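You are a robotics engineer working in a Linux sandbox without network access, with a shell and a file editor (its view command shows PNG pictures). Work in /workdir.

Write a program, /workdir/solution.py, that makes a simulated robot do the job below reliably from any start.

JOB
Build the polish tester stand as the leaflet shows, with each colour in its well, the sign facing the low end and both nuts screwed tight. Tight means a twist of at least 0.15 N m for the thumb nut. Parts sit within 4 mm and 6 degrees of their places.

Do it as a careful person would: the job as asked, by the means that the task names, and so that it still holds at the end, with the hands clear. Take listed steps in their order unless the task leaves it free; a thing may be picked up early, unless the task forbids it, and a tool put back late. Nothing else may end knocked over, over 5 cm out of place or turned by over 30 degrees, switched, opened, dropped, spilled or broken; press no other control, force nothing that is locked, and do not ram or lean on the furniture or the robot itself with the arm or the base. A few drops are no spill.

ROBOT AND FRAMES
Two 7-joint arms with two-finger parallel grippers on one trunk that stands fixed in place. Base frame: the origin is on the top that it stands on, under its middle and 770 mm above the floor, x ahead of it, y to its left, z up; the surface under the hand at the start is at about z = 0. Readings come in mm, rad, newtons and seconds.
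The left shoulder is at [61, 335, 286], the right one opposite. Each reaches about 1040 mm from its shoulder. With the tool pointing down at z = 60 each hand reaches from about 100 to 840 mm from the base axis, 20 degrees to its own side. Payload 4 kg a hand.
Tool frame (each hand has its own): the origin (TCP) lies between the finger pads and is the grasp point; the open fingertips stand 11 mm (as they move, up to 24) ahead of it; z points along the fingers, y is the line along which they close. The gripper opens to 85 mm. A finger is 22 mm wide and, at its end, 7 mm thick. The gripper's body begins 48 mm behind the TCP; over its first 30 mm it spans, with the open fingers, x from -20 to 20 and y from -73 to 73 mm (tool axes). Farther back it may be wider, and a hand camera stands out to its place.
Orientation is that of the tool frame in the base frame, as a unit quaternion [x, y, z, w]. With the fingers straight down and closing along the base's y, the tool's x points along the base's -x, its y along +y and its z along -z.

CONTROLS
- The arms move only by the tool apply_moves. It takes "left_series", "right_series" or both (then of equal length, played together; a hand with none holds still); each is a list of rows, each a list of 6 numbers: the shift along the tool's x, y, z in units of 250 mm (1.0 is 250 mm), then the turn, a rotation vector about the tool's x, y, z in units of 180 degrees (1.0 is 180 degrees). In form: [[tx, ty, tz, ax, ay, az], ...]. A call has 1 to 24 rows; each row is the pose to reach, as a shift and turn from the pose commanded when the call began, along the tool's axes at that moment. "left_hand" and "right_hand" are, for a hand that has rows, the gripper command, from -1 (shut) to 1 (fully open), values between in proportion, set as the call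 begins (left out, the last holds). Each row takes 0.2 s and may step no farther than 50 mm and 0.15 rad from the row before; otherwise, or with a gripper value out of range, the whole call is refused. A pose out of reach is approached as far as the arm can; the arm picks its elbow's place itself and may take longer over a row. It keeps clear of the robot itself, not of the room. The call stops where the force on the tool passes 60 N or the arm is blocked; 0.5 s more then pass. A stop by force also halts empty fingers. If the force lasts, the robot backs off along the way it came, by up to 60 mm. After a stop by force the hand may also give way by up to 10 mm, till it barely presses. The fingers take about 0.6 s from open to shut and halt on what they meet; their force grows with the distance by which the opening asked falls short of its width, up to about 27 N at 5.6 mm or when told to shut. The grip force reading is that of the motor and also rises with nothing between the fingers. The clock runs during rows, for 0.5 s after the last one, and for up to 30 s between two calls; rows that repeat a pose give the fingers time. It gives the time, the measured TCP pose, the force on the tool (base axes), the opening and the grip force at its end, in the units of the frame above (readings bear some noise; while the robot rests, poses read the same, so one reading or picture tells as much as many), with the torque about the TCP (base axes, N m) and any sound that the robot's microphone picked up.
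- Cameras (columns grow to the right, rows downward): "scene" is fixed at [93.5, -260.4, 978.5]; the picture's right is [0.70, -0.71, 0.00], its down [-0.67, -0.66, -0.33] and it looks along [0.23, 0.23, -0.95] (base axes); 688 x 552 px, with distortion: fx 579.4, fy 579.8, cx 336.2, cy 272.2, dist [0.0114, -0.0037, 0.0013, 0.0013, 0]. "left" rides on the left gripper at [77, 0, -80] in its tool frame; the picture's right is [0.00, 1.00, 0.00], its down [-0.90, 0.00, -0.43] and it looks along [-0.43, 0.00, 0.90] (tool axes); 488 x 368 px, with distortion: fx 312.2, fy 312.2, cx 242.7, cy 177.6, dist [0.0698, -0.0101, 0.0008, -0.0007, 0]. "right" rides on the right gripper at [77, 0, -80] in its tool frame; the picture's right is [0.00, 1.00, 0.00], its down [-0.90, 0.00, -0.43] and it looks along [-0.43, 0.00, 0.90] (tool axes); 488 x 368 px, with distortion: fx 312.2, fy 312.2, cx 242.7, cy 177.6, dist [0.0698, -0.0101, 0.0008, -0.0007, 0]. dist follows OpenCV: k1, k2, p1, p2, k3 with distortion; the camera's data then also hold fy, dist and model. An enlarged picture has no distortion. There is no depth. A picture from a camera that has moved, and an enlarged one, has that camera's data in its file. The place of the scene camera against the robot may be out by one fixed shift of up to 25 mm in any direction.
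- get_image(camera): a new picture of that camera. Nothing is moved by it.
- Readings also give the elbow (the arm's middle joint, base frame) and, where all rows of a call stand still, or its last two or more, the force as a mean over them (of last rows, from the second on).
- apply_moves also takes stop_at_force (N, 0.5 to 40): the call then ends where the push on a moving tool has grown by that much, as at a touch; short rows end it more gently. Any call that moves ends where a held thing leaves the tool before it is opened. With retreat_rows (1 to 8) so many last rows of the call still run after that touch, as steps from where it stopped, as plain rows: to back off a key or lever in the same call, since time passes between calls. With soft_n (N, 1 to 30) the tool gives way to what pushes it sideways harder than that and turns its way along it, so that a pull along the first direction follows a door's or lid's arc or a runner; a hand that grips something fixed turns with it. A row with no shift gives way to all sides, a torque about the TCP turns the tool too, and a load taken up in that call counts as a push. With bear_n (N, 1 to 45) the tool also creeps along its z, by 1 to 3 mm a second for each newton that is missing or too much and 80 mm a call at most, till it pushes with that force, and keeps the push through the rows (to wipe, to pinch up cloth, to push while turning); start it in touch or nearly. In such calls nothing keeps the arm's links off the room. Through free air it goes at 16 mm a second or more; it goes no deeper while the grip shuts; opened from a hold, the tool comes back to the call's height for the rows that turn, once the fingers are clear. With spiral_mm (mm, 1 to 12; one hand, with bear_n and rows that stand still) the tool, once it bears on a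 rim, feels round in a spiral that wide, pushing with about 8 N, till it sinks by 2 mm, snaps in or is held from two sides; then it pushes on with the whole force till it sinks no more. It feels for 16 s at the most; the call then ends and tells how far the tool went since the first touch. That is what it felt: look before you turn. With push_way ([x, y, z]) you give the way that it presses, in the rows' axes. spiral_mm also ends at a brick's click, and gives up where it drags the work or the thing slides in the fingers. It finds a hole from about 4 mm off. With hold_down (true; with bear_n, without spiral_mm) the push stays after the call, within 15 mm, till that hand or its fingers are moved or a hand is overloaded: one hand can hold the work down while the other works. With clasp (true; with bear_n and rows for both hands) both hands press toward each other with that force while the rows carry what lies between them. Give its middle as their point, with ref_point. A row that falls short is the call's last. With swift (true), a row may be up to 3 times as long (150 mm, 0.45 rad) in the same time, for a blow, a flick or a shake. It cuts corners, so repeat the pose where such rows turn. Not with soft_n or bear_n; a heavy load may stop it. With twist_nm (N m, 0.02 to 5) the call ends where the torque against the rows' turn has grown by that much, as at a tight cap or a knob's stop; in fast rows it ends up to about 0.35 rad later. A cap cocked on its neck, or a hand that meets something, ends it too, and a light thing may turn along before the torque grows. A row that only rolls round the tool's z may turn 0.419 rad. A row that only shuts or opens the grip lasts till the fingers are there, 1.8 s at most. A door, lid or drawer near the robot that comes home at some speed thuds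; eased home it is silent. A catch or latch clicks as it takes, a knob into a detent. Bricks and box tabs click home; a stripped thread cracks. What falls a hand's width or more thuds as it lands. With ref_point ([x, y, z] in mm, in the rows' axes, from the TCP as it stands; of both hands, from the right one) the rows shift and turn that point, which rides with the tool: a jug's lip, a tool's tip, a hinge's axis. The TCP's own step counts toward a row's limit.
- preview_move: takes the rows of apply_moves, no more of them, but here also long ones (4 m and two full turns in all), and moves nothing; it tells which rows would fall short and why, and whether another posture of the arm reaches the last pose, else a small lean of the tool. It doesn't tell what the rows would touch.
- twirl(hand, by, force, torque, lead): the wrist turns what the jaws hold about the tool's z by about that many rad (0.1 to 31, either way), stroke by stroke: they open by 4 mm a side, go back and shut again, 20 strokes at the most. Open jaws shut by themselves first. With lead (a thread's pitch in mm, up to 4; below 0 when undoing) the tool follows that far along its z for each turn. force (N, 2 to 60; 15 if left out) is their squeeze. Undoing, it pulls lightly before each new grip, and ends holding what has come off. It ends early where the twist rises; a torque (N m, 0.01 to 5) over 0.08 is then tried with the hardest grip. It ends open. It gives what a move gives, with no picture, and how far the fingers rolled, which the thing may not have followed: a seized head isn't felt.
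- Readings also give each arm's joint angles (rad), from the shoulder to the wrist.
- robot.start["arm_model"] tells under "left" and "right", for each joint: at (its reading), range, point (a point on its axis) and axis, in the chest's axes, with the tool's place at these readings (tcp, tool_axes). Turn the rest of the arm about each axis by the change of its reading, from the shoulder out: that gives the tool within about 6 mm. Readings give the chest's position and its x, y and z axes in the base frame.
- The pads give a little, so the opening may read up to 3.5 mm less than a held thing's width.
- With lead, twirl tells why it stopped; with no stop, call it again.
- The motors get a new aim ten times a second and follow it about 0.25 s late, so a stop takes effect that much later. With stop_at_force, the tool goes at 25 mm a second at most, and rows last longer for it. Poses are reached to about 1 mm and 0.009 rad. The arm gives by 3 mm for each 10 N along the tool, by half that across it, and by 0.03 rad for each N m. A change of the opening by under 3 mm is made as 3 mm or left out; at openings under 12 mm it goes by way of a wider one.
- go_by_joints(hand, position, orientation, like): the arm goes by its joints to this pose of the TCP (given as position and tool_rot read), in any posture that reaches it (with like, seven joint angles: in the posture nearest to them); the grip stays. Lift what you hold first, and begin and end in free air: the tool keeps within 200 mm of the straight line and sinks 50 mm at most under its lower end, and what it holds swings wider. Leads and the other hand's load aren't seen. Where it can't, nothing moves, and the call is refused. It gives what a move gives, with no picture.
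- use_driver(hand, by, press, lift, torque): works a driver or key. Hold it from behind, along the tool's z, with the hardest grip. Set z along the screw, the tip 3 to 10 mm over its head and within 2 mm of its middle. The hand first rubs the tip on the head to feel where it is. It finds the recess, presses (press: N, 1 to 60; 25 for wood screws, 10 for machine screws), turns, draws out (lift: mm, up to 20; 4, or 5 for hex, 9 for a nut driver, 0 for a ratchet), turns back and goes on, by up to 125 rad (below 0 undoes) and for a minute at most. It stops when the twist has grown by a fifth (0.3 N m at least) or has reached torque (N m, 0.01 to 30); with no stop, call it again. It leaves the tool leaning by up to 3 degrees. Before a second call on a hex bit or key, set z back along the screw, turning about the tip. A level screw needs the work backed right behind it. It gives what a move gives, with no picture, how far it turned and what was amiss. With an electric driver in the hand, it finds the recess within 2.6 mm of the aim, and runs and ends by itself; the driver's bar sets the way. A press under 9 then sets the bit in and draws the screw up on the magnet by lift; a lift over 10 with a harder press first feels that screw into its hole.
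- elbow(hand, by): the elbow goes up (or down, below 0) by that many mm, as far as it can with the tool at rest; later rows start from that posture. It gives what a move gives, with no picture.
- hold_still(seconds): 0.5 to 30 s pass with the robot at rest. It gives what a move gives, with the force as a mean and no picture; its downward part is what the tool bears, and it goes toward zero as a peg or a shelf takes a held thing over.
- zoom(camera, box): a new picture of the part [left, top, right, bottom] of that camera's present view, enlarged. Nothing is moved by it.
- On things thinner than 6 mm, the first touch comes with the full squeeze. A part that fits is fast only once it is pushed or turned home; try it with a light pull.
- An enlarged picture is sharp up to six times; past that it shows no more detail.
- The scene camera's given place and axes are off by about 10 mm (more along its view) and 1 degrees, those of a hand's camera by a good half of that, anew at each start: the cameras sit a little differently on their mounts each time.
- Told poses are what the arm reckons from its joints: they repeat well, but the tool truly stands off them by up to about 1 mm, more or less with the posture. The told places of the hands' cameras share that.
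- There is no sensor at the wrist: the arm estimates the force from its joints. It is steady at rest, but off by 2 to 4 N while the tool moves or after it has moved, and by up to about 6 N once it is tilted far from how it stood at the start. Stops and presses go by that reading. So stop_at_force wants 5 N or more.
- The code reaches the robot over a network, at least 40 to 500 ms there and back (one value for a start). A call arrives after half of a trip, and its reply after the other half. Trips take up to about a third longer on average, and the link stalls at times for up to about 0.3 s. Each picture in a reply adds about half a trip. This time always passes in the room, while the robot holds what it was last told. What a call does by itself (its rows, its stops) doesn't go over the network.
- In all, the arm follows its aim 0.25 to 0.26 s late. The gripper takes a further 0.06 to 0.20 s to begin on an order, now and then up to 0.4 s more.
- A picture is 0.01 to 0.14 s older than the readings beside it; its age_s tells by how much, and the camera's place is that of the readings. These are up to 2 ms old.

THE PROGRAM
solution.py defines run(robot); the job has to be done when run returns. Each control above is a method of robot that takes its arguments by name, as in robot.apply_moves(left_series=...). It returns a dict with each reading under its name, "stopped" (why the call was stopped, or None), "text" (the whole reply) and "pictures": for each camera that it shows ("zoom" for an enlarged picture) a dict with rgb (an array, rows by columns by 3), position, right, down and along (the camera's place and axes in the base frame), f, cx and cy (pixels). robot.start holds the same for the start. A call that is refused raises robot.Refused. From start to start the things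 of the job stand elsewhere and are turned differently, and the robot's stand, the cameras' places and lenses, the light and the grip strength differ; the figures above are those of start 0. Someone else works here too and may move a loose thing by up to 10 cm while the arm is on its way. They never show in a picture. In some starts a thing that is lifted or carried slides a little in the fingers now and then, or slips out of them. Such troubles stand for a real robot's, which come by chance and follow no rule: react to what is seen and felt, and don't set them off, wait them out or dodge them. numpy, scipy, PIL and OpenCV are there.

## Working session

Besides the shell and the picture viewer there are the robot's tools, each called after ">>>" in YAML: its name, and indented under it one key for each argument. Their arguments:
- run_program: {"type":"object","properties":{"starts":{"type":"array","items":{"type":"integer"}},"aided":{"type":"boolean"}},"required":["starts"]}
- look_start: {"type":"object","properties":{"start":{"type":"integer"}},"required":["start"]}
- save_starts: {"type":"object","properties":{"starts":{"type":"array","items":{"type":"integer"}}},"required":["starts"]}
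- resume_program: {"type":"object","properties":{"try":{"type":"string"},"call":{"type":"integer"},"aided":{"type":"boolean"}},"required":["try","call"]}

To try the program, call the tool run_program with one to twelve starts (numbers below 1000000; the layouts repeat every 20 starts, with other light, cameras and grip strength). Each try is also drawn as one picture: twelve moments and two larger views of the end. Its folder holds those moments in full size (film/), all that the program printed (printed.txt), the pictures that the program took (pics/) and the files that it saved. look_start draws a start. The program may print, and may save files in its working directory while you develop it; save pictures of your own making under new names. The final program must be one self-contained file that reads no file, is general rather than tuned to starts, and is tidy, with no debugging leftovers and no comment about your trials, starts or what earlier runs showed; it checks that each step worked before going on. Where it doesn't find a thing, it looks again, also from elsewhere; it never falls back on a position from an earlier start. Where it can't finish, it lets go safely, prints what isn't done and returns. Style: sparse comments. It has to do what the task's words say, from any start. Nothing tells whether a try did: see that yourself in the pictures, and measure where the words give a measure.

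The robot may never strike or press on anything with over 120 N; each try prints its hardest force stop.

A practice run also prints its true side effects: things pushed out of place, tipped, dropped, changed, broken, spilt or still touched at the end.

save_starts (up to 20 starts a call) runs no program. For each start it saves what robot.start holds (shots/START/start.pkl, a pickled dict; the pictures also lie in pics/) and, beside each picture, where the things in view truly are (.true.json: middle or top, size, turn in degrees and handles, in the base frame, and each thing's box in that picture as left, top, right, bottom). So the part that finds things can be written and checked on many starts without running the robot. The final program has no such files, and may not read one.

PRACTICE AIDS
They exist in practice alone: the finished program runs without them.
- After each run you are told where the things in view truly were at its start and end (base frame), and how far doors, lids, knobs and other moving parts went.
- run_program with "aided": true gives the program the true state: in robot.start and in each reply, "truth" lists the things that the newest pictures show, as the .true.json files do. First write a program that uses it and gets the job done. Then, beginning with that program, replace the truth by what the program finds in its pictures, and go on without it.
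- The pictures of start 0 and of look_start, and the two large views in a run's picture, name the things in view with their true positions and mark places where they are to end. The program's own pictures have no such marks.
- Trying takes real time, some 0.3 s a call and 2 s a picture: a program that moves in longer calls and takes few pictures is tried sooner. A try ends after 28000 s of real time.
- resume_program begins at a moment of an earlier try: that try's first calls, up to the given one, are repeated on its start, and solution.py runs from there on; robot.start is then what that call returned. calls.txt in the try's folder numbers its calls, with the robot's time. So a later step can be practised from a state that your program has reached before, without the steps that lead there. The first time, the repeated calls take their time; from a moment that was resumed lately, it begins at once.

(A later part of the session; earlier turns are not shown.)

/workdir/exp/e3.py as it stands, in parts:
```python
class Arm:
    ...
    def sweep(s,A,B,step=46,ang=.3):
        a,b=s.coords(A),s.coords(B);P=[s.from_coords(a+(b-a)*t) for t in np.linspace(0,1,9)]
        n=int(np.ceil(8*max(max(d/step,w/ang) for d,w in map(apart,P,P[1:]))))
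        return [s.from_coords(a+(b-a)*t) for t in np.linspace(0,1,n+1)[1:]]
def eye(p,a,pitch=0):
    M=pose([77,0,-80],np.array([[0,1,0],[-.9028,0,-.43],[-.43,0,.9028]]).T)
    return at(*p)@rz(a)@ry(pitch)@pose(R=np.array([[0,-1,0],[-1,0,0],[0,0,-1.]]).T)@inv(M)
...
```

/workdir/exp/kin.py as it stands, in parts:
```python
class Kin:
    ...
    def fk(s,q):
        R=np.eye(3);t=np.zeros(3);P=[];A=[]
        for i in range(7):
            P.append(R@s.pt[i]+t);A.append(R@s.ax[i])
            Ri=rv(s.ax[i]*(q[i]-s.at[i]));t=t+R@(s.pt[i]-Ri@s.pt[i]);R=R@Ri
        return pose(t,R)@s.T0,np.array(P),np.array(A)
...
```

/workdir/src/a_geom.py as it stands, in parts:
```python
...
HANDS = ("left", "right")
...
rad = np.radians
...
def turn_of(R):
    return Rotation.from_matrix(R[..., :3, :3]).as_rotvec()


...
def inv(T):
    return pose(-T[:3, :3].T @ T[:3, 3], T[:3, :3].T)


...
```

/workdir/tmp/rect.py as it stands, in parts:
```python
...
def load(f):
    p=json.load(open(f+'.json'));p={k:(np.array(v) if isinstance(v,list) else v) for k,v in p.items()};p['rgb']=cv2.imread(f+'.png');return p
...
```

>>> run_program:
  starts: [21,23,24,28,29,30,32,33,35,37,38,39]
  aided: true

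```text
start 21: the program ran to its end; ended at 21 s after 24 calls; force stops 0; side effects: none; picture: runs/007_start21/film.png
truly, at the start (base frame, mm): tester stand base middle [380.0, -93.0, 14.0], turned 93.0 degrees; stepped side middle [405.0, -380.0, 93.0], turned -90.0 degrees; well tray middle [225.0, 150.0, 16.0], turned -86.0 degrees; stepped side middle [405.0, -435.0, 93.0], turned -90.0 degrees; well tray middle [299.0, 155.0, 16.0], turned -86.0 degrees; notched brace middle [368.0, 160.0, 26.0], turned -86.0 degrees; header sign middle [457.0, 212.0, 36.0], turned -96.0 degrees; red polish tester middle [399.0, -322.0, 44.0], turned -85.0 degrees; orange polish tester middle [461.0, -339.0, 44.0], turned 174.0 degrees; yellow polish tester middle [362.0, -237.0, 44.0], turned -4.0 degrees; green polish tester middle [494.0, -266.0, 44.0], turned -26.0 degrees; blue polish tester middle [275.0, -250.0, 44.0], turned -90.0 degrees; purple polish tester middle [273.0, -300.0, 44.0], turned -14.0 degrees; thumb nut middle [294.0, -373.0, 18.0], turned -113.0 degrees; thumb nut middle [247.0, -435.0, 18.0], turned 28.0 degrees; stand parts board middle [335.0, 157.0, 10.0], turned -86.0 degrees
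truly, at the end (base frame, mm): tester stand base middle [380.0, -93.0, 14.0], turned 93.0 degrees; stepped side middle [405.0, -380.0, 93.0], turned -90.0 degrees; well tray middle [225.0, 150.0, 16.0], turned -86.0 degrees; stepped side middle [405.0, -435.0, 93.0], turned -90.0 degrees; well tray middle [299.0, 155.0, 16.0], turned -86.0 degrees; notched brace middle [368.0, 160.0, 26.0], turned -86.0 degrees; header sign middle [457.0, 212.0, 36.0], turned -96.0 degrees; red polish tester middle [399.0, -322.0, 44.0], turned -85.0 degrees; orange polish tester middle [461.0, -339.0, 44.0], turned 174.0 degrees; yellow polish tester middle [362.0, -237.0, 44.0], turned -4.0 degrees; green polish tester middle [494.0, -266.0, 44.0], turned -26.0 degrees; blue polish tester middle [275.0, -250.0, 44.0], turned -90.0 degrees; purple polish tester middle [273.0, -300.0, 44.0], turned -14.0 degrees; thumb nut middle [294.0, -373.0, 18.0], turned -113.0 degrees; thumb nut middle [247.0, -435.0, 18.0], turned 28.0 degrees; stand parts board middle [335.0, 157.0, 10.0], turned -86.0 degrees

start 23: the program ran to its end; ended at 49 s after 24 calls; force stops 0; side effects: none; picture: runs/007_start23/film.png
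truly, at the start (base frame, mm): tester stand base middle [347.0, -136.0, 14.0], turned -2.0 degrees; stepped side middle [414.0, -426.0, 93.0], turned -88.0 degrees; well tray middle [257.0, 89.0, 16.0], turned -89.0 degrees; stepped side middle [415.0, -481.0, 93.0], turned -88.0 degrees; well tray middle [331.0, 90.0, 16.0], turned -89.0 degrees; notched brace middle [401.0, 91.0, 26.0], turned -89.0 degrees; header sign middle [472.0, 92.0, 36.0], turned -89.0 degrees; red polish tester middle [461.0, -300.0, 44.0], turned 29.0 degrees; orange polish tester middle [189.0, -358.0, 16.0], turned 92.0 degrees; yellow polish tester middle [355.0, -297.0, 44.0], turned -88.0 degrees; green polish tester middle [497.0, -364.0, 44.0], turned 93.0 degrees; blue polish tester middle [280.0, -300.0, 44.0], turned -88.0 degrees; purple polish tester middle [356.0, -357.0, 44.0], turned -88.0 degrees; thumb nut middle [262.0, -441.0, 18.0], turned 43.0 degrees; thumb nut middle [233.0, -512.0, 10.0], turned 63.0 degrees; leaflet middle [691.0, -158.0, 133.0], turned -94.0 degrees
truly, at the end (base frame, mm): tester stand base middle [347.0, -136.0, 14.0], turned -2.0 degrees; stepped side middle [414.0, -426.0, 93.0], turned -88.0 degrees; well tray middle [257.0, 89.0, 16.0], turned -89.0 degrees; stepped side middle [415.0, -481.0, 93.0], turned -88.0 degrees; well tray middle [331.0, 90.0, 16.0], turned -89.0 degrees; notched brace middle [401.0, 91.0, 26.0], turned -89.0 degrees; header sign middle [472.0, 92.0, 36.0], turned -89.0 degrees; red polish tester middle [461.0, -300.0, 44.0], turned 29.0 degrees; orange polish tester middle [189.0, -358.0, 16.0], turned 92.0 degrees; yellow polish tester middle [355.0, -297.0, 44.0], turned -88.0 degrees; green polish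 tester middle [497.0, -364.0, 44.0], turned 93.0 degrees; blue polish tester middle [280.0, -300.0, 44.0], turned -88.0 degrees; purple polish tester middle [356.0, -357.0, 44.0], turned -88.0 degrees; thumb nut middle [262.0, -441.0, 18.0], turned 43.0 degrees; thumb nut middle [233.0, -512.0, 10.0], turned 63.0 degrees; stand parts board middle [367.0, 91.0, 10.0], turned -89.0 degrees

start 24: the program ran to its end; ended at 37 s after 24 calls; force stops 0; side effects: none; picture: runs/007_start24/film.png
truly, at the start (base frame, mm): tester stand base middle [334.0, -132.0, 14.0], turned -162.0 degrees; stepped side middle [417.0, -429.0, 93.0], turned -86.0 degrees; well tray middle [234.0, 95.0, 16.0], turned 94.0 degrees; stepped side middle [421.0, -484.0, 93.0], turned -86.0 degrees; well tray middle [323.0, 125.0, 16.0], turned -85.0 degrees; notched brace middle [393.0, 131.0, 26.0], turned -85.0 degrees; header sign middle [461.0, 93.0, 36.0], turned 74.0 degrees; red polish tester middle [415.0, -288.0, 44.0], turned 81.0 degrees; orange polish tester middle [183.0, -356.0, 15.0], turned 95.0 degrees; yellow polish tester middle [357.0, -331.0, 44.0], turned 174.0 degrees; green polish tester middle [484.0, -359.0, 44.0], turned 13.0 degrees; blue polish tester middle [487.0, -303.0, 44.0], turned 2.0 degrees; purple polish tester middle [427.0, -376.0, 44.0], turned -55.0 degrees; thumb nut middle [302.0, -423.0, 18.0], turned -169.0 degrees; thumb nut middle [259.0, -487.0, 18.0], turned 120.0 degrees; leaflet middle [642.0, -97.0, 133.0], turned -91.0 degrees
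truly, at the end (base frame, mm): tester stand base middle [334.0, -132.0, 14.0], turned -162.0 degrees; stepped side middle [417.0, -429.0, 93.0], turned -86.0 degrees; well tray middle [234.0, 95.0, 16.0], turned 94.0 degrees; stepped side middle [421.0, -484.0, 93.0], turned -86.0 degrees; well tray middle [323.0, 125.0, 16.0], turned -85.0 degrees; notched brace middle [393.0, 131.0, 26.0], turned -85.0 degrees; header sign middle [461.0, 93.0, 36.0], turned 74.0 degrees; red polish tester middle [415.0, -288.0, 44.0], turned 81.0 degrees; orange polish tester middle [183.0, -356.0, 15.0], turned 95.0 degrees; yellow polish tester middle [357.0, -331.0, 44.0], turned 174.0 degrees; green polish tester middle [484.0, -359.0, 44.0], turned 13.0 degrees; blue polish tester middle [487.0, -303.0, 44.0], turned 2.0 degrees; purple polish tester middle [427.0, -376.0, 44.0], turned -55.0 degrees; thumb nut middle [302.0, -423.0, 18.0], turned -169.0 degrees; thumb nut middle [259.0, -487.0, 18.0], turned 120.0 degrees; stand parts board middle [359.0, 128.0, 10.0], turned -85.0 degrees

start 28: the program ran to its end; ended at 40 s after 24 calls; force stops 0; side effects: none; picture: runs/007_start28/film.png
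truly, at the start (base frame, mm): tester stand base middle [281.0, 72.0, 14.0], turned -93.0 degrees; stepped side middle [355.0, -280.0, 93.0], turned -90.0 degrees; well tray middle [177.0, 286.0, 16.0], turned 75.0 degrees; stepped side middle [355.0, -335.0, 93.0], turned -90.0 degrees; well tray middle [278.0, 300.0, 16.0], turned -90.0 degrees; notched brace middle [348.0, 300.0, 26.0], turned -90.0 degrees; header sign middle [442.0, 252.0, 36.0], turned -78.0 degrees; red polish tester middle [375.0, -150.0, 44.0], turned -90.0 degrees; orange polish tester middle [202.0, -214.0, 44.0], turned -96.0 degrees; yellow polish tester middle [438.0, -201.0, 44.0], turned -110.0 degrees; green polish tester middle [338.0, -214.0, 44.0], turned -62.0 degrees; blue polish tester middle [187.0, -160.0, 44.0], turned 33.0 degrees; purple polish tester middle [269.0, -176.0, 44.0], turned -113.0 degrees; thumb nut middle [205.0, -270.0, 18.0], turned 147.0 degrees; thumb nut middle [207.0, -348.0, 18.0], turned -27.0 degrees; leaflet middle [615.0, 70.0, 133.0], turned -82.0 degrees
truly, at the end (base frame, mm): tester stand base middle [281.0, 72.0, 14.0], turned -93.0 degrees; stepped side middle [355.0, -280.0, 93.0], turned -90.0 degrees; well tray middle [177.0, 286.0, 16.0], turned 75.0 degrees; stepped side middle [357.0, -335.0, 93.0], turned -90.0 degrees; well tray middle [278.0, 300.0, 16.0], turned -90.0 degrees; notched brace middle [348.0, 300.0, 26.0], turned -90.0 degrees; header sign middle [442.0, 252.0, 36.0], turned -78.0 degrees; red polish tester middle [375.0, -150.0, 44.0], turned -90.0 degrees; orange polish tester middle [202.0, -214.0, 44.0], turned -96.0 degrees; yellow polish tester middle [438.0, -201.0, 44.0], turned -110.0 degrees; green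 polish tester middle [338.0, -214.0, 44.0], turned -62.0 degrees; blue polish tester middle [187.0, -160.0, 44.0], turned 33.0 degrees; purple polish tester middle [269.0, -176.0, 44.0], turned -113.0 degrees; thumb nut middle [205.0, -270.0, 18.0], turned 147.0 degrees; stand parts board middle [314.0, 300.0, 10.0], turned -90.0 degrees; polish board middle [315.0, -240.0, 10.0], turned -90.0 degrees
truly, parts that move: white drawer unit top drawer slides from 0 (shut) to 250 (open) mm: -0 at the start, -0 to -0 on the way, -0 at the end

start 29: the program ran to its end; ended at 38 s after 24 calls; force stops 0; side effects: none; picture: runs/007_start29/film.png
truly, at the start (base frame, mm): tester stand base middle [227.0, -94.0, 14.0], turned 8.0 degrees; stepped side middle [305.0, -430.0, 93.0], turned -90.0 degrees; well tray middle [151.0, 181.0, 16.0], turned -97.0 degrees; stepped side middle [305.0, -485.0, 93.0], turned -90.0 degrees; well tray middle [234.0, 175.0, 16.0], turned 78.0 degrees; notched brace middle [294.0, 164.0, 26.0], turned -97.0 degrees; header sign middle [388.0, 177.0, 36.0], turned -97.0 degrees; red polish tester middle [393.0, -302.0, 44.0], turned 57.0 degrees; orange polish tester middle [290.0, -364.0, 44.0], turned -84.0 degrees; yellow polish tester middle [239.0, -305.0, 44.0], turned 115.0 degrees; green polish tester middle [350.0, -362.0, 44.0], turned -172.0 degrees; blue polish tester middle [175.0, -300.0, 44.0], turned -90.0 degrees; purple polish tester middle [229.0, -388.0, 44.0], turned -37.0 degrees; thumb nut middle [170.0, -425.0, 18.0], turned -90.0 degrees; thumb nut middle [139.0, -477.0, 18.0], turned -38.0 degrees; leaflet middle [581.0, -144.0, 133.0], turned -94.0 degrees
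truly, at the end (base frame, mm): tester stand base middle [227.0, -94.0, 14.0], turned 8.0 degrees; stepped side middle [305.0, -430.0, 93.0], turned -90.0 degrees; well tray middle [151.0, 181.0, 16.0], turned -97.0 degrees; stepped side middle [305.0, -485.0, 93.0], turned -90.0 degrees; well tray middle [234.0, 175.0, 16.0], turned 78.0 degrees; notched brace middle [294.0, 164.0, 26.0], turned -97.0 degrees; header sign middle [388.0, 177.0, 36.0], turned -97.0 degrees; red polish tester middle [393.0, -302.0, 44.0], turned 57.0 degrees; orange polish tester middle [290.0, -364.0, 44.0], turned -84.0 degrees; yellow polish tester middle [239.0, -305.0, 44.0], turned 115.0 degrees; green polish tester middle [350.0, -362.0, 44.0], turned -172.0 degrees; blue polish tester middle [175.0, -300.0, 44.0], turned -90.0 degrees; purple polish tester middle [229.0, -388.0, 44.0], turned -37.0 degrees; thumb nut middle [170.0, -425.0, 18.0], turned -90.0 degrees; thumb nut middle [139.0, -477.0, 18.0], turned -38.0 degrees; stand parts board middle [260.0, 168.0, 10.0], turned -97.0 degrees

start 30: the program ran to its end; ended at 37 s after 24 calls; force stops 0; side effects: none; picture: runs/007_start30/film.png
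truly, at the start (base frame, mm): tester stand base middle [269.0, 41.0, 14.0], turned 28.0 degrees; stepped side middle [365.0, -277.0, 93.0], turned -85.0 degrees; well tray middle [182.0, 286.0, 16.0], turned -91.0 degrees; stepped side middle [370.0, -332.0, 93.0], turned -85.0 degrees; well tray middle [271.0, 304.0, 16.0], turned -101.0 degrees; notched brace middle [326.0, 285.0, 26.0], turned -91.0 degrees; header sign middle [411.0, 337.0, 36.0], turned -107.0 degrees; red polish tester middle [374.0, -146.0, 44.0], turned -85.0 degrees; orange polish tester middle [230.0, -218.0, 44.0], turned -85.0 degrees; yellow polish tester middle [300.0, -152.0, 44.0], turned -85.0 degrees; green polish tester middle [424.0, -175.0, 44.0], turned -91.0 degrees; blue polish tester middle [356.0, -211.0, 44.0], turned 87.0 degrees; purple polish tester middle [432.0, -231.0, 44.0], turned 85.0 degrees; thumb nut middle [216.0, -178.0, 18.0], turned 5.0 degrees; thumb nut middle [213.0, -362.0, 18.0], turned 100.0 degrees; polish board middle [322.0, -241.0, 10.0], turned -85.0 degrees
truly, at the end (base frame, mm): tester stand base middle [269.0, 41.0, 14.0], turned 28.0 degrees; stepped side middle [365.0, -277.0, 93.0], turned -85.0 degrees; well tray middle [182.0, 286.0, 16.0], turned -91.0 degrees; stepped side middle [370.0, -332.0, 93.0], turned -85.0 degrees; well tray middle [271.0, 304.0, 16.0], turned -101.0 degrees; notched brace middle [326.0, 285.0, 26.0], turned -91.0 degrees; header sign middle [411.0, 337.0, 36.0], turned -107.0 degrees; red polish tester middle [374.0, -146.0, 44.0], turned -85.0 degrees; orange polish tester middle [230.0, -218.0, 44.0], turned -85.0 degrees; yellow polish tester middle [300.0, -152.0, 44.0], turned -85.0 degrees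; green polish tester middle [424.0, -175.0, 44.0], turned -91.0 degrees; blue polish tester middle [356.0, -211.0, 44.0], turned 87.0 degrees; purple polish tester middle [432.0, -231.0, 44.0], turned 85.0 degrees; thumb nut middle [216.0, -178.0, 18.0], turned 5.0 degrees; thumb nut middle [213.0, -362.0, 18.0], turned 100.0 degrees; stand parts board middle [292.0, 285.0, 10.0], turned -91.0 degrees

start 32: the program ran to its end; ended at 29 s after 24 calls; force stops 0; side effects: none; picture: runs/007_start32/film.png
truly, at the start (base frame, mm): tester stand base middle [368.0, 103.0, 14.0], turned -5.0 degrees; stepped side middle [405.0, -230.0, 93.0], turned -90.0 degrees; well tray middle [225.0, 341.0, 16.0], turned -122.0 degrees; stepped side middle [405.0, -285.0, 93.0], turned -90.0 degrees; well tray middle [325.0, 316.0, 16.0], turned -90.0 degrees; notched brace middle [395.0, 316.0, 26.0], turned -90.0 degrees; header sign middle [460.0, 369.0, 36.0], turned 67.0 degrees; red polish tester middle [449.0, -86.0, 44.0], turned -162.0 degrees; orange polish tester middle [275.0, -160.0, 44.0], turned -90.0 degrees; yellow polish tester middle [350.0, -100.0, 44.0], turned -90.0 degrees; green polish tester middle [449.0, -191.0, 44.0], turned -179.0 degrees; blue polish tester middle [400.0, -160.0, 44.0], turned -161.0 degrees; purple polish tester middle [350.0, -160.0, 44.0], turned -90.0 degrees; thumb nut middle [304.0, -225.0, 18.0], turned 124.0 degrees; thumb nut middle [270.0, -285.0, 18.0], turned -90.0 degrees; leaflet middle [703.0, 13.0, 133.0], turned -96.0 degrees
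truly, at the end (base frame, mm): tester stand base middle [368.0, 103.0, 14.0], turned -5.0 degrees; stepped side middle [405.0, -230.0, 93.0], turned -90.0 degrees; well tray middle [225.0, 341.0, 16.0], turned -122.0 degrees; stepped side middle [405.0, -285.0, 93.0], turned -90.0 degrees; well tray middle [325.0, 316.0, 16.0], turned -90.0 degrees; notched brace middle [395.0, 316.0, 26.0], turned -90.0 degrees; header sign middle [460.0, 369.0, 36.0], turned 67.0 degrees; red polish tester middle [449.0, -86.0, 44.0], turned -162.0 degrees; orange polish tester middle [275.0, -160.0, 44.0], turned -90.0 degrees; yellow polish tester middle [350.0, -100.0, 44.0], turned -90.0 degrees; green polish tester middle [449.0, -191.0, 44.0], turned -179.0 degrees; blue polish tester middle [400.0, -160.0, 44.0], turned -161.0 degrees; purple polish tester middle [350.0, -160.0, 44.0], turned -90.0 degrees; thumb nut middle [304.0, -225.0, 18.0], turned 124.0 degrees; thumb nut middle [270.0, -285.0, 18.0], turned -90.0 degrees; stand parts board middle [361.0, 316.0, 10.0], turned -90.0 degrees
truly, parts that move: white drawer unit top drawer slides from 0 (shut) to 250 (open) mm: -0 at the start, -0 to -0 on the way, -0 at the end

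start 33: the program ran to its end; ended at 22 s after 24 calls; force stops 0; side effects: none; picture: runs/007_start33/film.png
truly, at the start (base frame, mm): tester stand base middle [313.0, 48.0, 14.0], turned 91.0 degrees; stepped side middle [405.0, -230.0, 93.0], turned -90.0 degrees; well tray middle [261.0, 311.0, 16.0], turned -86.0 degrees; stepped side middle [405.0, -285.0, 93.0], turned -90.0 degrees; well tray middle [335.0, 316.0, 16.0], turned -86.0 degrees; notched brace middle [405.0, 321.0, 26.0], turned -86.0 degrees; header sign middle [476.0, 326.0, 36.0], turned -86.0 degrees; red polish tester middle [425.0, -100.0, 44.0], turned -90.0 degrees; orange polish tester middle [325.0, -94.0, 44.0], turned -166.0 degrees; yellow polish tester middle [334.0, -191.0, 44.0], turned -158.0 degrees; green polish tester middle [476.0, -138.0, 44.0], turned 45.0 degrees; blue polish tester middle [275.0, -100.0, 44.0], turned -90.0 degrees; purple polish tester middle [401.0, -167.0, 44.0], turned 67.0 degrees; thumb nut middle [280.0, -232.0, 18.0], turned -31.0 degrees; thumb nut middle [287.0, -345.0, 10.0], turned 24.0 degrees; polish board middle [365.0, -190.0, 10.0], turned -90.0 degrees
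truly, at the end (base frame, mm): tester stand base middle [313.0, 48.0, 14.0], turned 91.0 degrees; stepped side middle [405.0, -230.0, 93.0], turned -90.0 degrees; well tray middle [261.0, 311.0, 16.0], turned -86.0 degrees; stepped side middle [405.0, -285.0, 93.0], turned -90.0 degrees; well tray middle [335.0, 316.0, 16.0], turned -86.0 degrees; notched brace middle [405.0, 321.0, 26.0], turned -86.0 degrees; header sign middle [476.0, 326.0, 36.0], turned -86.0 degrees; red polish tester middle [425.0, -100.0, 44.0], turned -90.0 degrees; orange polish tester middle [325.0, -94.0, 44.0], turned -166.0 degrees; yellow polish tester middle [334.0, -191.0, 44.0], turned -158.0 degrees; green polish tester middle [476.0, -138.0, 44.0], turned 45.0 degrees; blue polish tester middle [275.0, -100.0, 44.0], turned -90.0 degrees; purple polish tester middle [401.0, -167.0, 44.0], turned 67.0 degrees; thumb nut middle [280.0, -232.0, 18.0], turned -31.0 degrees; thumb nut middle [287.0, -345.0, 10.0], turned 24.0 degrees; stand parts board middle [371.0, 319.0, 10.0], turned -86.0 degrees

start 35: the program ran to its end; ended at 37 s after 24 calls; force stops 0; side effects: none; picture: runs/007_start35/film.png
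truly, at the start (base frame, mm): tester stand base middle [283.0, -133.0, 14.0], turned -93.0 degrees; stepped side middle [305.0, -430.0, 93.0], turned -90.0 degrees; well tray middle [153.0, 166.0, 16.0], turned -109.0 degrees; stepped side middle [305.0, -485.0, 93.0], turned -90.0 degrees; well tray middle [223.0, 141.0, 16.0], turned -109.0 degrees; notched brace middle [289.0, 118.0, 26.0], turned -109.0 degrees; header sign middle [347.0, 118.0, 36.0], turned 77.0 degrees; red polish tester middle [366.0, -286.0, 44.0], turned 166.0 degrees; orange polish tester middle [175.0, -360.0, 44.0], turned -90.0 degrees; yellow polish tester middle [242.0, -291.0, 44.0], turned -87.0 degrees; green polish tester middle [351.0, -352.0, 44.0], turned 58.0 degrees; blue polish tester middle [175.0, -300.0, 44.0], turned -90.0 degrees; purple polish tester middle [261.0, -383.0, 44.0], turned 134.0 degrees; thumb nut middle [143.0, -420.0, 18.0], turned 135.0 degrees; leaflet middle [567.0, -220.0, 133.0], turned -94.0 degrees; polish board middle [265.0, -390.0, 10.0], turned -90.0 degrees
truly, at the end (base frame, mm): tester stand base middle [283.0, -133.0, 14.0], turned -93.0 degrees; stepped side middle [305.0, -430.0, 93.0], turned -90.0 degrees; well tray middle [153.0, 166.0, 16.0], turned -109.0 degrees; stepped side middle [305.0, -485.0, 93.0], turned -90.0 degrees; well tray middle [223.0, 141.0, 16.0], turned -109.0 degrees; notched brace middle [289.0, 118.0, 26.0], turned -109.0 degrees; header sign middle [347.0, 118.0, 36.0], turned 77.0 degrees; red polish tester middle [366.0, -286.0, 44.0], turned 166.0 degrees; orange polish tester middle [175.0, -360.0, 44.0], turned -90.0 degrees; yellow polish tester middle [242.0, -291.0, 44.0], turned -87.0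 degrees; green polish tester middle [351.0, -352.0, 44.0], turned 58.0 degrees; blue polish tester middle [175.0, -300.0, 44.0], turned -90.0 degrees; purple polish tester middle [261.0, -383.0, 44.0], turned 134.0 degrees; thumb nut middle [143.0, -420.0, 18.0], turned 135.0 degrees; thumb nut middle [141.0, -484.0, 18.0], turned -157.0 degrees; stand parts board middle [257.0, 129.0, 10.0], turned -109.0 degrees

start 37: the program ran to its end; ended at 38 s after 24 calls; force stops 0; side effects: none; picture: runs/007_start37/film.png
truly, at the start (base frame, mm): tester stand base middle [303.0, 31.0, 14.0], turned 162.0 degrees; stepped side middle [355.0, -280.0, 93.0], turned -90.0 degrees; well tray middle [183.0, 260.0, 16.0], turned -86.0 degrees; stepped side middle [355.0, -335.0, 93.0], turned -90.0 degrees; well tray middle [257.0, 265.0, 16.0], turned -86.0 degrees; notched brace middle [327.0, 271.0, 26.0], turned -86.0 degrees; header sign middle [420.0, 334.0, 36.0], turned -131.0 degrees; red polish tester middle [219.0, -222.0, 44.0], turned -72.0 degrees; orange polish tester middle [126.0, -200.0, 16.0], turned -93.0 degrees; yellow polish tester middle [319.0, -138.0, 44.0], turned -40.0 degrees; green polish tester middle [403.0, -220.0, 44.0], turned -180.0 degrees; blue polish tester middle [250.0, -157.0, 44.0], turned 44.0 degrees; purple polish tester middle [288.0, -238.0, 44.0], turned 128.0 degrees; thumb nut middle [220.0, -275.0, 18.0], turned -90.0 degrees; thumb nut middle [211.0, -396.0, 10.0], turned -120.0 degrees; polish board middle [315.0, -240.0, 10.0], turned -90.0 degrees
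truly, at the end (base frame, mm): tester stand base middle [303.0, 31.0, 14.0], turned 162.0 degrees; stepped side middle [355.0, -280.0, 93.0], turned -90.0 degrees; well tray middle [183.0, 260.0, 16.0], turned -86.0 degrees; stepped side middle [355.0, -335.0, 93.0], turned -90.0 degrees; well tray middle [257.0, 265.0, 16.0], turned -86.0 degrees; notched brace middle [327.0, 271.0, 26.0], turned -86.0 degrees; header sign middle [420.0, 334.0, 36.0], turned -131.0 degrees; red polish tester middle [219.0, -222.0, 44.0], turned -72.0 degrees; orange polish tester middle [126.0, -200.0, 16.0], turned -93.0 degrees; yellow polish tester middle [319.0, -138.0, 44.0], turned -40.0 degrees; green polish tester middle [403.0, -220.0, 44.0], turned -180.0 degrees; blue polish tester middle [250.0, -157.0, 44.0], turned 44.0 degrees; purple polish tester middle [288.0, -238.0, 44.0], turned 128.0 degrees; thumb nut middle [220.0, -275.0, 18.0], turned -90.0 degrees; thumb nut middle [211.0, -396.0, 10.0], turned -120.0 degrees; stand parts board middle [293.0, 268.0, 10.0], turned -86.0 degrees
truly, parts that move: white drawer unit top drawer slides from 0 (shut) to 250 (open) mm: -0 at the start, -0 to -0 on the way, -0 at the end

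start 38: the program ran to its end; ended at 39 s after 24 calls; force stops 0; side effects: none; picture: runs/007_start38/film.png
truly, at the start (base frame, mm): tester stand base middle [382.0, -145.0, 14.0], turned -92.0 degrees; stepped side middle [405.0, -430.0, 93.0], turned -90.0 degrees; well tray middle [247.0, 132.0, 16.0], turned 86.0 degrees; stepped side middle [405.0, -485.0, 93.0], turned -90.0 degrees; well tray middle [332.0, 78.0, 16.0], turned -88.0 degrees; notched brace middle [402.0, 80.0, 26.0], turned -88.0 degrees; header sign middle [453.0, 82.0, 36.0], turned 95.0 degrees; red polish tester middle [358.0, -292.0, 44.0], turned 155.0 degrees; orange polish tester middle [246.0, -367.0, 44.0], turned 109.0 degrees; yellow polish tester middle [442.0, -360.0, 44.0], turned -71.0 degrees; green polish tester middle [543.0, -387.0, 15.0], turned -88.0 degrees; blue polish tester middle [310.0, -310.0, 44.0], turned 178.0 degrees; purple polish tester middle [380.0, -391.0, 44.0], turned -112.0 degrees; thumb nut middle [270.0, -425.0, 18.0], turned -90.0 degrees; thumb nut middle [270.0, -485.0, 18.0], turned -90.0 degrees; leaflet middle [699.0, -219.0, 133.0], turned -96.0 degrees
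truly, at the end (base frame, mm): tester stand base middle [382.0, -145.0, 14.0], turned -92.0 degrees; stepped side middle [405.0, -417.0, 92.0], turned -90.0 degrees; well tray middle [247.0, 132.0, 16.0], turned 86.0 degrees; stepped side middle [405.0, -485.0, 93.0], turned -90.0 degrees; well tray middle [332.0, 78.0, 16.0], turned -88.0 degrees; notched brace middle [402.0, 80.0, 26.0], turned -88.0 degrees; header sign middle [453.0, 82.0, 36.0], turned 95.0 degrees; red polish tester middle [358.0, -292.0, 44.0], turned 155.0 degrees; orange polish tester middle [246.0, -367.0, 44.0], turned 109.0 degrees; yellow polish tester middle [442.0, -360.0, 44.0], turned -71.0 degrees; green polish tester middle [543.0, -387.0, 15.0], turned -88.0 degrees; blue polish tester middle [310.0, -310.0, 44.0], turned 178.0 degrees; purple polish tester middle [380.0, -391.0, 44.0], turned -112.0 degrees; thumb nut middle [270.0, -425.0, 18.0], turned -90.0 degrees; thumb nut middle [270.0, -485.0, 18.0], turned -90.0 degrees; stand parts board middle [368.0, 79.0, 10.0], turned -88.0 degrees

start 39: the program ran to its end; ended at 41 s after 24 calls; force stops 0; side effects: none; picture: runs/007_start39/film.png
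truly, at the start (base frame, mm): tester stand base middle [285.0, -118.0, 14.0], turned -13.0 degrees; stepped side middle [295.0, -421.0, 93.0], turned -88.0 degrees; well tray middle [145.0, 119.0, 16.0], turned -93.0 degrees; stepped side middle [297.0, -476.0, 93.0], turned -88.0 degrees; well tray middle [219.0, 115.0, 16.0], turned -93.0 degrees; notched brace middle [289.0, 111.0, 26.0], turned -93.0 degrees; header sign middle [348.0, 154.0, 36.0], turned 80.0 degrees; red polish tester middle [282.0, -293.0, 44.0], turned 179.0 degrees; orange polish tester middle [158.0, -363.0, 44.0], turned -119.0 degrees; yellow polish tester middle [267.0, -365.0, 44.0], turned -171.0 degrees; green polish tester middle [313.0, -351.0, 44.0], turned -88.0 degrees; blue polish tester middle [233.0, -290.0, 44.0], turned -9.0 degrees; purple polish tester middle [424.0, -303.0, 15.0], turned -89.0 degrees; thumb nut middle [220.0, -340.0, 18.0], turned -151.0 degrees; thumb nut middle [179.0, -499.0, 18.0], turned 126.0 degrees; hair roller middle [250.0, -754.0, 133.0], turned 180.0 degrees
truly, at the end (base frame, mm): tester stand base middle [285.0, -118.0, 14.0], turned -13.0 degrees; stepped side middle [287.0, -434.0, 92.0], turned -88.0 degrees; well tray middle [145.0, 119.0, 16.0], turned -93.0 degrees; stepped side middle [297.0, -476.0, 93.0], turned -88.0 degrees; well tray middle [219.0, 115.0, 16.0], turned -93.0 degrees; notched brace middle [289.0, 111.0, 26.0], turned -93.0 degrees; header sign middle [348.0, 154.0, 36.0], turned 80.0 degrees; red polish tester middle [282.0, -293.0, 44.0], turned 179.0 degrees; orange polish tester middle [158.0, -363.0, 44.0], turned -119.0 degrees; yellow polish tester middle [267.0, -365.0, 44.0], turned -171.0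 degrees; green polish tester middle [313.0, -351.0, 44.0], turned -88.0 degrees; blue polish tester middle [233.0, -290.0, 44.0], turned -9.0 degrees; purple polish tester middle [424.0, -303.0, 15.0], turned -89.0 degrees; thumb nut middle [220.0, -340.0, 18.0], turned -151.0 degrees; thumb nut middle [179.0, -499.0, 18.0], turned 126.0 degrees; stand parts board middle [255.0, 113.0, 10.0], turned -93.0 degrees
```

```bash
cd /workdir; ls -la --time-style=full-iso runs/007*/log.txt | cut -c30-; grep -h "reach\|stopped" runs/007*/log.txt | cut -c1-250
```

```text
 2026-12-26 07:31:26.950865185 +0000 runs/007_start21/log.txt
 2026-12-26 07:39:30.682024002 +0000 runs/007_start23/log.txt
 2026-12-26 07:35:41.009653392 +0000 runs/007_start24/log.txt
 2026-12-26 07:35:29.173302197 +0000 runs/007_start28/log.txt
 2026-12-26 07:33:36.557377650 +0000 runs/007_start29/log.txt
 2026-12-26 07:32:03.546143834 +0000 runs/007_start30/log.txt
 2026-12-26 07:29:46.599625726 +0000 runs/007_start32/log.txt
 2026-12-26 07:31:31.053000841 +0000 runs/007_start33/log.txt
 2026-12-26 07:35:40.228656588 +0000 runs/007_start35/log.txt
 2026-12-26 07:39:03.868828651 +0000 runs/007_start37/log.txt
 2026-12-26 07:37:30.434536820 +0000 runs/007_start38/log.txt
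 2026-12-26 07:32:09.110027952 +0000 runs/007_start39/log.txt
left n=14 t=2.2 real=3.9 err 171.7 97.46 q [0.955, 0.01, 0.096, 1.738, 0.168, 1.264, 0.787] ['right hand out of reach, approached as far as the arm can: row 6 (row 6: joint 6, 7 at its end (1 is at the shoulder); short by 9.0 mm and 0.175 rad)']
right n=14 t=2.2 real=3.9 err 97.4 106.86 q [2.199, -0.934, 0.688, 1.845, 0.806, 2.049, 3.061] ['right hand out of reach, approached as far as the arm can: row 6 (row 6: joint 6, 7 at its end (1 is at the shoulder); short by 9.0 mm and 0.175 rad)']
left n=16 t=4.3 real=2.3 err 172.3 26.02 q [0.822, -0.009, 0.211, 1.682, 0.042, 1.391, 1.051] ['right hand out of reach, approached as far as the arm can: row 1 (row 1: joint 6, 7 at its end (1 is at the shoulder); short by 7.0 mm and 0.227 rad)']
right n=16 t=4.3 real=2.3 err 93.1 166.43 q [2.201, -0.935, 0.686, 1.848, 0.805, 2.047, 3.063] ['right hand out of reach, approached as far as the arm can: row 1 (row 1: joint 6, 7 at its end (1 is at the shoulder); short by 7.0 mm and 0.227 rad)']
left n=9 t=6.6 real=3.3 err 194.1 41.26 q [0.66, 0.154, 0.056, 1.604, -0.08, 1.367, 1.283] ['right hand out of reach, approached as far as the arm can: row 1 (row 1: joint 6, 7 at its end (1 is at the shoulder); short by 18.0 mm and 0.227 rad)']
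right n=9 t=6.6 real=3.3 err 145.9 106.68 q [2.197, -0.937, 0.684, 1.852, 0.803, 2.046, 3.061] ['right hand out of reach, approached as far as the arm can: row 1 (row 1: joint 6, 7 at its end (1 is at the shoulder); short by 18.0 mm and 0.227 rad)']
right n=18 t=13.8 real=2.6 err 254.0 132.00 q [2.204, -0.939, 0.682, 1.857, 0.801, 2.044, 3.067] ['right hand out of reach, approached as far as the arm can: row 1 (row 1: joint 6, 7 at its end (1 is at the shoulder); short by 13.0 mm and 0.227 rad)'
left n=18 t=13.8 real=2.6 err 559.7 41.06 q [1.714, 0.932, 1.422, 1.309, -0.536, 1.47, -1.049] ['right hand out of reach, approached as far as the arm can: row 1 (row 1: joint 6, 7 at its end (1 is at the shoulder); short by 13.0 mm and 0.227 rad)']
right n=11 t=15.3 real=1.9 err 283.0 140.68 q [2.22, -0.948, 0.677, 1.861, 0.805, 2.053, 3.058] ['right hand out of reach, approached as far as the arm can: row 1 (row 1: joint 6, 7 at its end (1 is at the shoulder); short by 24.0 mm and 0.227 rad)']
right n=7 t=16.8 real=1.9 err 284.0 53.35 q [2.269, -0.951, 0.705, 1.871, 0.815, 2.051, 3.06] ['right hand out of reach, approached as far as the arm can: row 1 (row 1: joint 6, 7 at its end (1 is at the shoulder); short by 30.0 mm and 0.122 rad)']
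left n=11 t=18.3 real=2.0 err 218.0 118.37 q [1.681, 0.799, 1.236, 1.41, -0.389, 1.354, -0.888] ['right hand out of reach, approached as far as the arm can: row 1 (row 1: joint 6, 7 at its end (1 is at the shoulder); short by 41.0 mm and 0.227 rad)']
right n=11 t=18.3 real=2.0 err 249.0 75.52 q [2.267, -0.953, 0.705, 1.876, 0.817, 2.047, 3.058] ['right hand out of reach, approached as far as the arm can: row 1 (row 1: joint 6, 7 at its end (1 is at the shoulder); short by 41.0 mm and 0.227 rad)']
left n=14 t=20.3 real=3.0 err 216.9 163.83 q [1.587, 0.688, 1.038, 1.456, -0.244, 1.279, -0.733] ['right hand out of reach, approached as far as the arm can: row 1 (row 1: joint 6, 7 at its end (1 is at the shoulder); short by 17.0 mm and 0.244 rad)'
right n=14 t=20.3 real=3.0 err 237.8 179.33 q [2.269, -0.955, 0.702, 1.88, 0.815, 2.046, 3.061] ['right hand out of reach, approached as far as the arm can: row 1 (row 1: joint 6, 7 at its end (1 is at the shoulder); short by 17.0 mm and 0.244 rad)']
right n=8 t=39.7 real=5.3 err 10.7 23.59 q [3.06, -0.661, 1.599, 1.885, 0.845, 1.576, -2.271] ['right hand out of reach, approached as far as the arm can: row 6 (row 6: joint 1 at its end (1 is at the shoulder); short by 5.0 mm and 0.175 rad)']
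right n=8 t=31.5 real=4.6 err 11.3 25.49 q [3.061, -0.55, 1.681, 1.911, 0.764, 1.468, -2.143] ['right hand out of reach, approached as far as the arm can: row 6 (row 6: joint 1 at its end (1 is at the shoulder); short by 6.0 mm and 0.209 rad)']
left n=8 t=20.1 real=4.0 err 23.9 53.11 q [3.065, -0.525, 1.574, 1.939, 0.71, 1.335, -1.536] ['left hand out of reach, approached as far as the arm can: row 4 (row 4: joint 1 at its end (1 is at the shoulder); short by 7.0 mm and 0.227 rad)']
left n=8 t=17.9 real=3.9 err 32.4 70.65 q [3.054, -0.515, 1.58, 1.925, 0.688, 1.229, -1.126] ['left hand out of reach, approached as far as the arm can: row 2 (row 2: joint 1 at its end (1 is at the shoulder); short by 4.0 mm and 0.087 rad)']
left n=14 t=2.3 real=4.3 err 104.3 98.18 q [-0.243, -0.108, -0.745, 1.752, 0.066, 1.321, 1.173] ['right hand out of reach, approached as far as the arm can: row 6 (row 6: joint 6, 7 at its end (1 is at the shoulder); short by 13.0 mm and 0.157 rad)']
right n=14 t=2.3 real=4.3 err 164.0 105.95 q [-0.67, 1.04, -2.271, 1.763, 1.04, 2.047, 3.06] ['right hand out of reach, approached as far as the arm can: row 6 (row 6: joint 6, 7 at its end (1 is at the shoulder); short by 13.0 mm and 0.157 rad)']
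left n=16 t=4.3 real=2.5 err 81.9 23.68 q [-0.325, -0.079, -0.548, 1.653, -0.075, 1.518, 1.435] ['right hand out of reach, approached as far as the arm can: row 1 (row 1: joint 6, 7 at its end (1 is at the shoulder); short by 13.0 mm and 0.227 rad)']
right n=16 t=4.3 real=2.5 err 156.0 166.97 q [-0.67, 1.038, -2.269, 1.765, 1.038, 2.047, 3.058] ['right hand out of reach, approached as far as the arm can: row 1 (row 1: joint 6, 7 at its end (1 is at the shoulder); short by 13.0 mm and 0.227 rad)']
left n=9 t=6.3 real=3.6 err 163.6 36.80 q [-0.26, 0.033, -0.6, 1.691, -0.106, 1.443, 1.522] ['right hand out of reach, approached as far as the arm can: row 1 (row 1: joint 6, 7 at its end (1 is at the shoulder); short by 27.0 mm and 0.227 rad)']
right n=9 t=6.3 real=3.6 err 199.9 105.72 q [-0.672, 1.04, -2.272, 1.768, 1.037, 2.047, 3.063] ['right hand out of reach, approached as far as the arm can: row 1 (row 1: joint 6, 7 at its end (1 is at the shoulder); short by 27.0 mm and 0.227 rad)']
right n=19 t=14.3 real=2.7 err 348.8 113.90 q [-0.668, 1.042, -2.274, 1.772, 1.038, 2.046, 3.067] ['right hand out of reach, approached as far as the arm can: row 1 (row 1: joint 6, 7 at its end (1 is at the shoulder); short by 18.0 mm and 0.244 rad)
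left n=19 t=14.3 real=2.7 err 423.5 43.31 q [1.854, 0.454, 1.154, 1.772, -0.03, 1.211, -1.377] ['right hand out of reach, approached as far as the arm can: row 1 (row 1: joint 6, 7 at its end (1 is at the shoulder); short by 18.0 mm and 0.244 rad)']
right n=13 t=15.8 real=1.7 err 383.8 159.66 q [-0.663, 1.044, -2.272, 1.773, 1.038, 2.044, 3.068] ['right hand out of reach, approached as far as the arm can: row 1 (row 1: joint 6, 7 at its end (1 is at the shoulder); short by 27.0 mm and 0.227 rad)
right n=8 t=17.2 real=2.1 err 384.2 70.73 q [-0.613, 1.045, -2.258, 1.784, 1.047, 2.049, 3.058] ['right hand out of reach, approached as far as the arm can: row 1 (row 1: joint 6, 7 at its end (1 is at the shoulder); short by 36.0 mm and 0.14 rad)']
left n=9 t=18.7 real=2.5 err 216.2 89.61 q [1.648, 0.36, 0.955, 1.831, 0.049, 1.162, -1.173] ['right hand out of reach, approached as far as the arm can: row 1 (row 1: joint 6, 7 at its end (1 is at the shoulder); short by 25.0 mm and 0.209 rad)']
right n=9 t=18.7 real=2.5 err 200.5 99.67 q [-0.614, 1.051, -2.262, 1.787, 1.049, 2.047, 3.063] ['right hand out of reach, approached as far as the arm can: row 1 (row 1: joint 6, 7 at its end (1 is at the shoulder); short by 25.0 mm and 0.209 rad)']
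left n=15 t=20.9 real=2.9 err 203.6 151.54 q [1.44, 0.316, 0.744, 1.834, 0.108, 1.15, -0.953] ['right hand out of reach, approached as far as the arm can: row 1 (row 1: joint 6, 7 at its end (1 is at the shoulder); short by 16.0 mm and 0.227 rad)']
right n=15 t=20.9 real=2.9 err 233.7 170.20 q [-0.613, 1.047, -2.26, 1.789, 1.045, 2.046, 3.06] ['right hand out of reach, approached as far as the arm can: row 1 (row 1: joint 6, 7 at its end (1 is at the shoulder); short by 16.0 mm and 0.227 rad)']
right n=8 t=31.9 real=4.5 err 8.7 19.76 q [3.061, -0.735, 1.621, 1.817, 0.915, 1.655, -2.351] ['right hand out of reach, approached as far as the arm can: row 6 (row 6: joint 1 at its end (1 is at the shoulder); short by 3.0 mm and 0.105 rad)']
```

```bash
cd /workdir
ls runs/007_start38/film; python3 - <<'E'
from PIL import Image
import glob
M=Image.new('RGB',(1376,552))
for i,s in enumerate((38,39)):
    f=sorted(glob.glob(f'runs/007_start{s}/film/*.png'))[-1];im=Image.open(f);print(im.size);M.paste(im.resize((688,552)),(i*688,0))
M.save('tmp/a.png')
E
cat > tmp/t.py <<'E'
exec(open('src/a_geom.py').read())
src=open('exp/e3.py').read();exec(src[:src.index('def run')])
import pickle,re
Rot=Rotation;rv=turn
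exec(open('exp/kin.py').read())
np.set_printoptions(precision=2,suppress=True,linewidth=160)
st=pickle.load(open('shots/4/start.pkl','rb'))
data=[]
for s in (23,24,28,29,30,32,35,37,38,39):
    last={}
    for l in open(f'runs/007_start{s}/log.txt'):
        h=l.split()[0];q=np.array(eval(re.search(r'q (\[[^]]*\])',l).group(1)));bad='reach' in l
        if h in last and not bad and np.abs(q[6])<2.8:data.append((h,last[h],q))
        last[h]=q
        if bad:last.pop(h)
K={h:Kin(st,h) for h in HANDS};A={h:Arm(st,h) for h in HANDS}
def follow(k,q,path,W,ns):
    q=q.copy()
    for T in path:
        for it in range(3):
            F,P,Ax=k.fk(q);e=np.r_[(T[:3,3]-F[:3,3])/300,turn_of(T[:3,:3]@F[:3,:3].T)]
            J=np.r_[np.cross(Ax,F[:3,3]-P).T/300,Ax.T];Ji=W[:,None]*J.T@np.linalg.inv(J*W@J.T+1e-4*np.eye(6))
            q+=Ji@e+(np.eye(7)-Ji@J)@(-ns*q)
    return q
paths=[A[h].sweep(K[h].fk(a)[0],K[h].fk(b)[0],70,.25) for h,a,b in data[:40]]
for W in([1]*7,[1,1,1,1,2,2,2],[1,1,1,1,1,1,4]):
  for ns in(0,.003,.01):
    E=np.array([follow(K[h],a,p,np.array(W,float),ns)-b for (h,a,b),p in zip(data,paths)])
    print(W,ns,np.median(np.abs(E),0),np.abs(E).max(0))
E
python3 tmp/t.py
```

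```text
00_0s.png
01_7s.png
02_7s.png
03_15s.png
04_15s.png
05_22s.png
06_22s.png
07_28s.png
08_28s.png
09_35s.png
10_35s.png
11_39s.png
(640, 400)
(640, 400)
[1, 1, 1, 1, 1, 1, 1] 0 [0.03 0.05 0.07 0.   0.05 0.01 0.08] [2.56 1.77 1.69 0.03 1.11 0.22 0.98]
[1, 1, 1, 1, 1, 1, 1] 0.003 [0.04 0.05 0.08 0.   0.04 0.02 0.07] [2.56 1.77 1.68 0.03 1.12 0.19 0.98]
[1, 1, 1, 1, 1, 1, 1] 0.01 [0.13 0.07 0.17 0.   0.08 0.03 0.09] [2.56 1.78 1.67 0.03 1.13 0.21 1.01]
[1, 1, 1, 1, 2, 2, 2] 0 [0.15 0.15 0.17 0.   0.16 0.06 0.2 ] [2.56 1.77 1.7  0.03 1.1  0.28 1.06]
[1, 1, 1, 1, 2, 2, 2] 0.003 [0.11 0.14 0.15 0.   0.15 0.06 0.19] [2.56 1.77 1.69 0.03 1.11 0.24 1.05]
[1, 1, 1, 1, 2, 2, 2] 0.01 [0.14 0.14 0.18 0.   0.16 0.05 0.2 ] [2.56 1.79 1.66 0.03 1.14 0.31 1.33]
[1, 1, 1, 1, 1, 1, 4] 0 [0.24 0.24 0.29 0.   0.25 0.06 0.36] [2.57 1.73 1.77 0.03 1.04 0.38 1.44]
[1, 1, 1, 1, 1, 1, 4] 0.003 [0.22 0.23 0.26 0.   0.25 0.07 0.32] [2.57 1.73 1.77 0.03 1.04 0.35 1.36]
[1, 1, 1, 1, 1, 1, 4] 0.01 [0.16 0.21 0.24 0.   0.27 0.07 0.31] [2.57 1.73 1.76 0.03 1.04 0.49 1.28]
```

View /workdir/tmp/a.png

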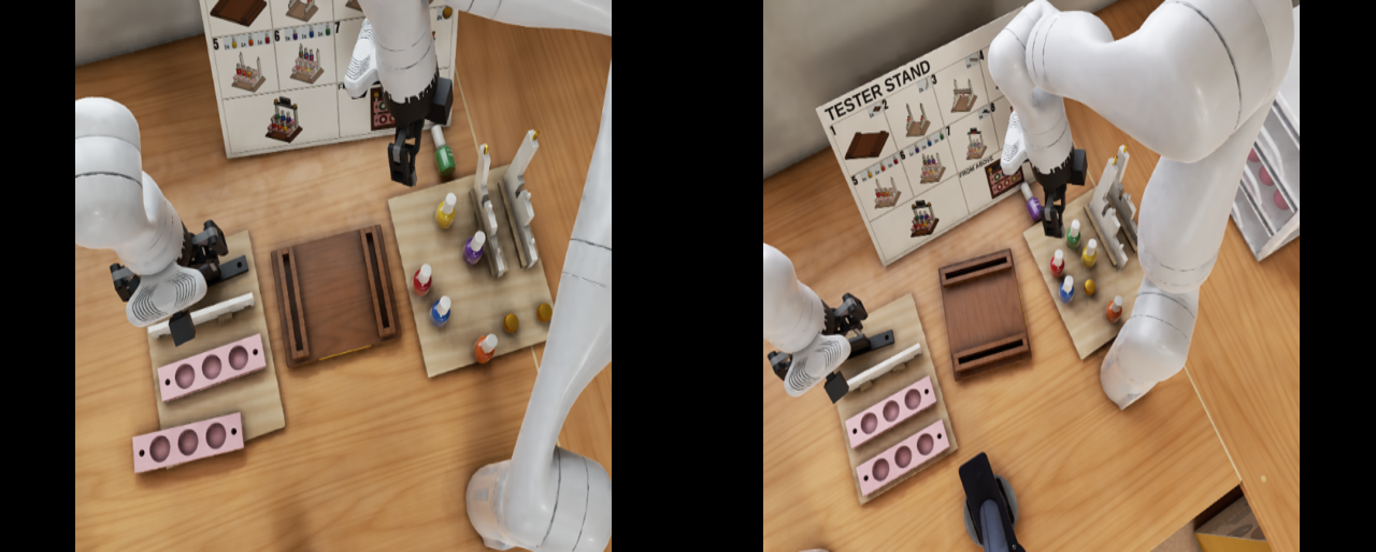

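```bash
cd /workdir
cat > tmp/t.py <<'E'
import pickle,cv2,numpy as np
D={s:pickle.load(open(f'runs/007_start{s}/data.pkl','rb'))[0] for s in(24,28,30,32,37,38)}
L=[(24,10),(30,10),(32,12),(24,11),(37,11),(28,11),(24,13),(32,13),(30,12)]
cv2.imwrite('tmp/a.png',np.vstack([np.hstack([D[s][i]['rgb'] for s,i in L[k:k+3]]) for k in(0,3,6)])[...,::-1])
E
python3 tmp/t.py
```

```text
(no output)
```

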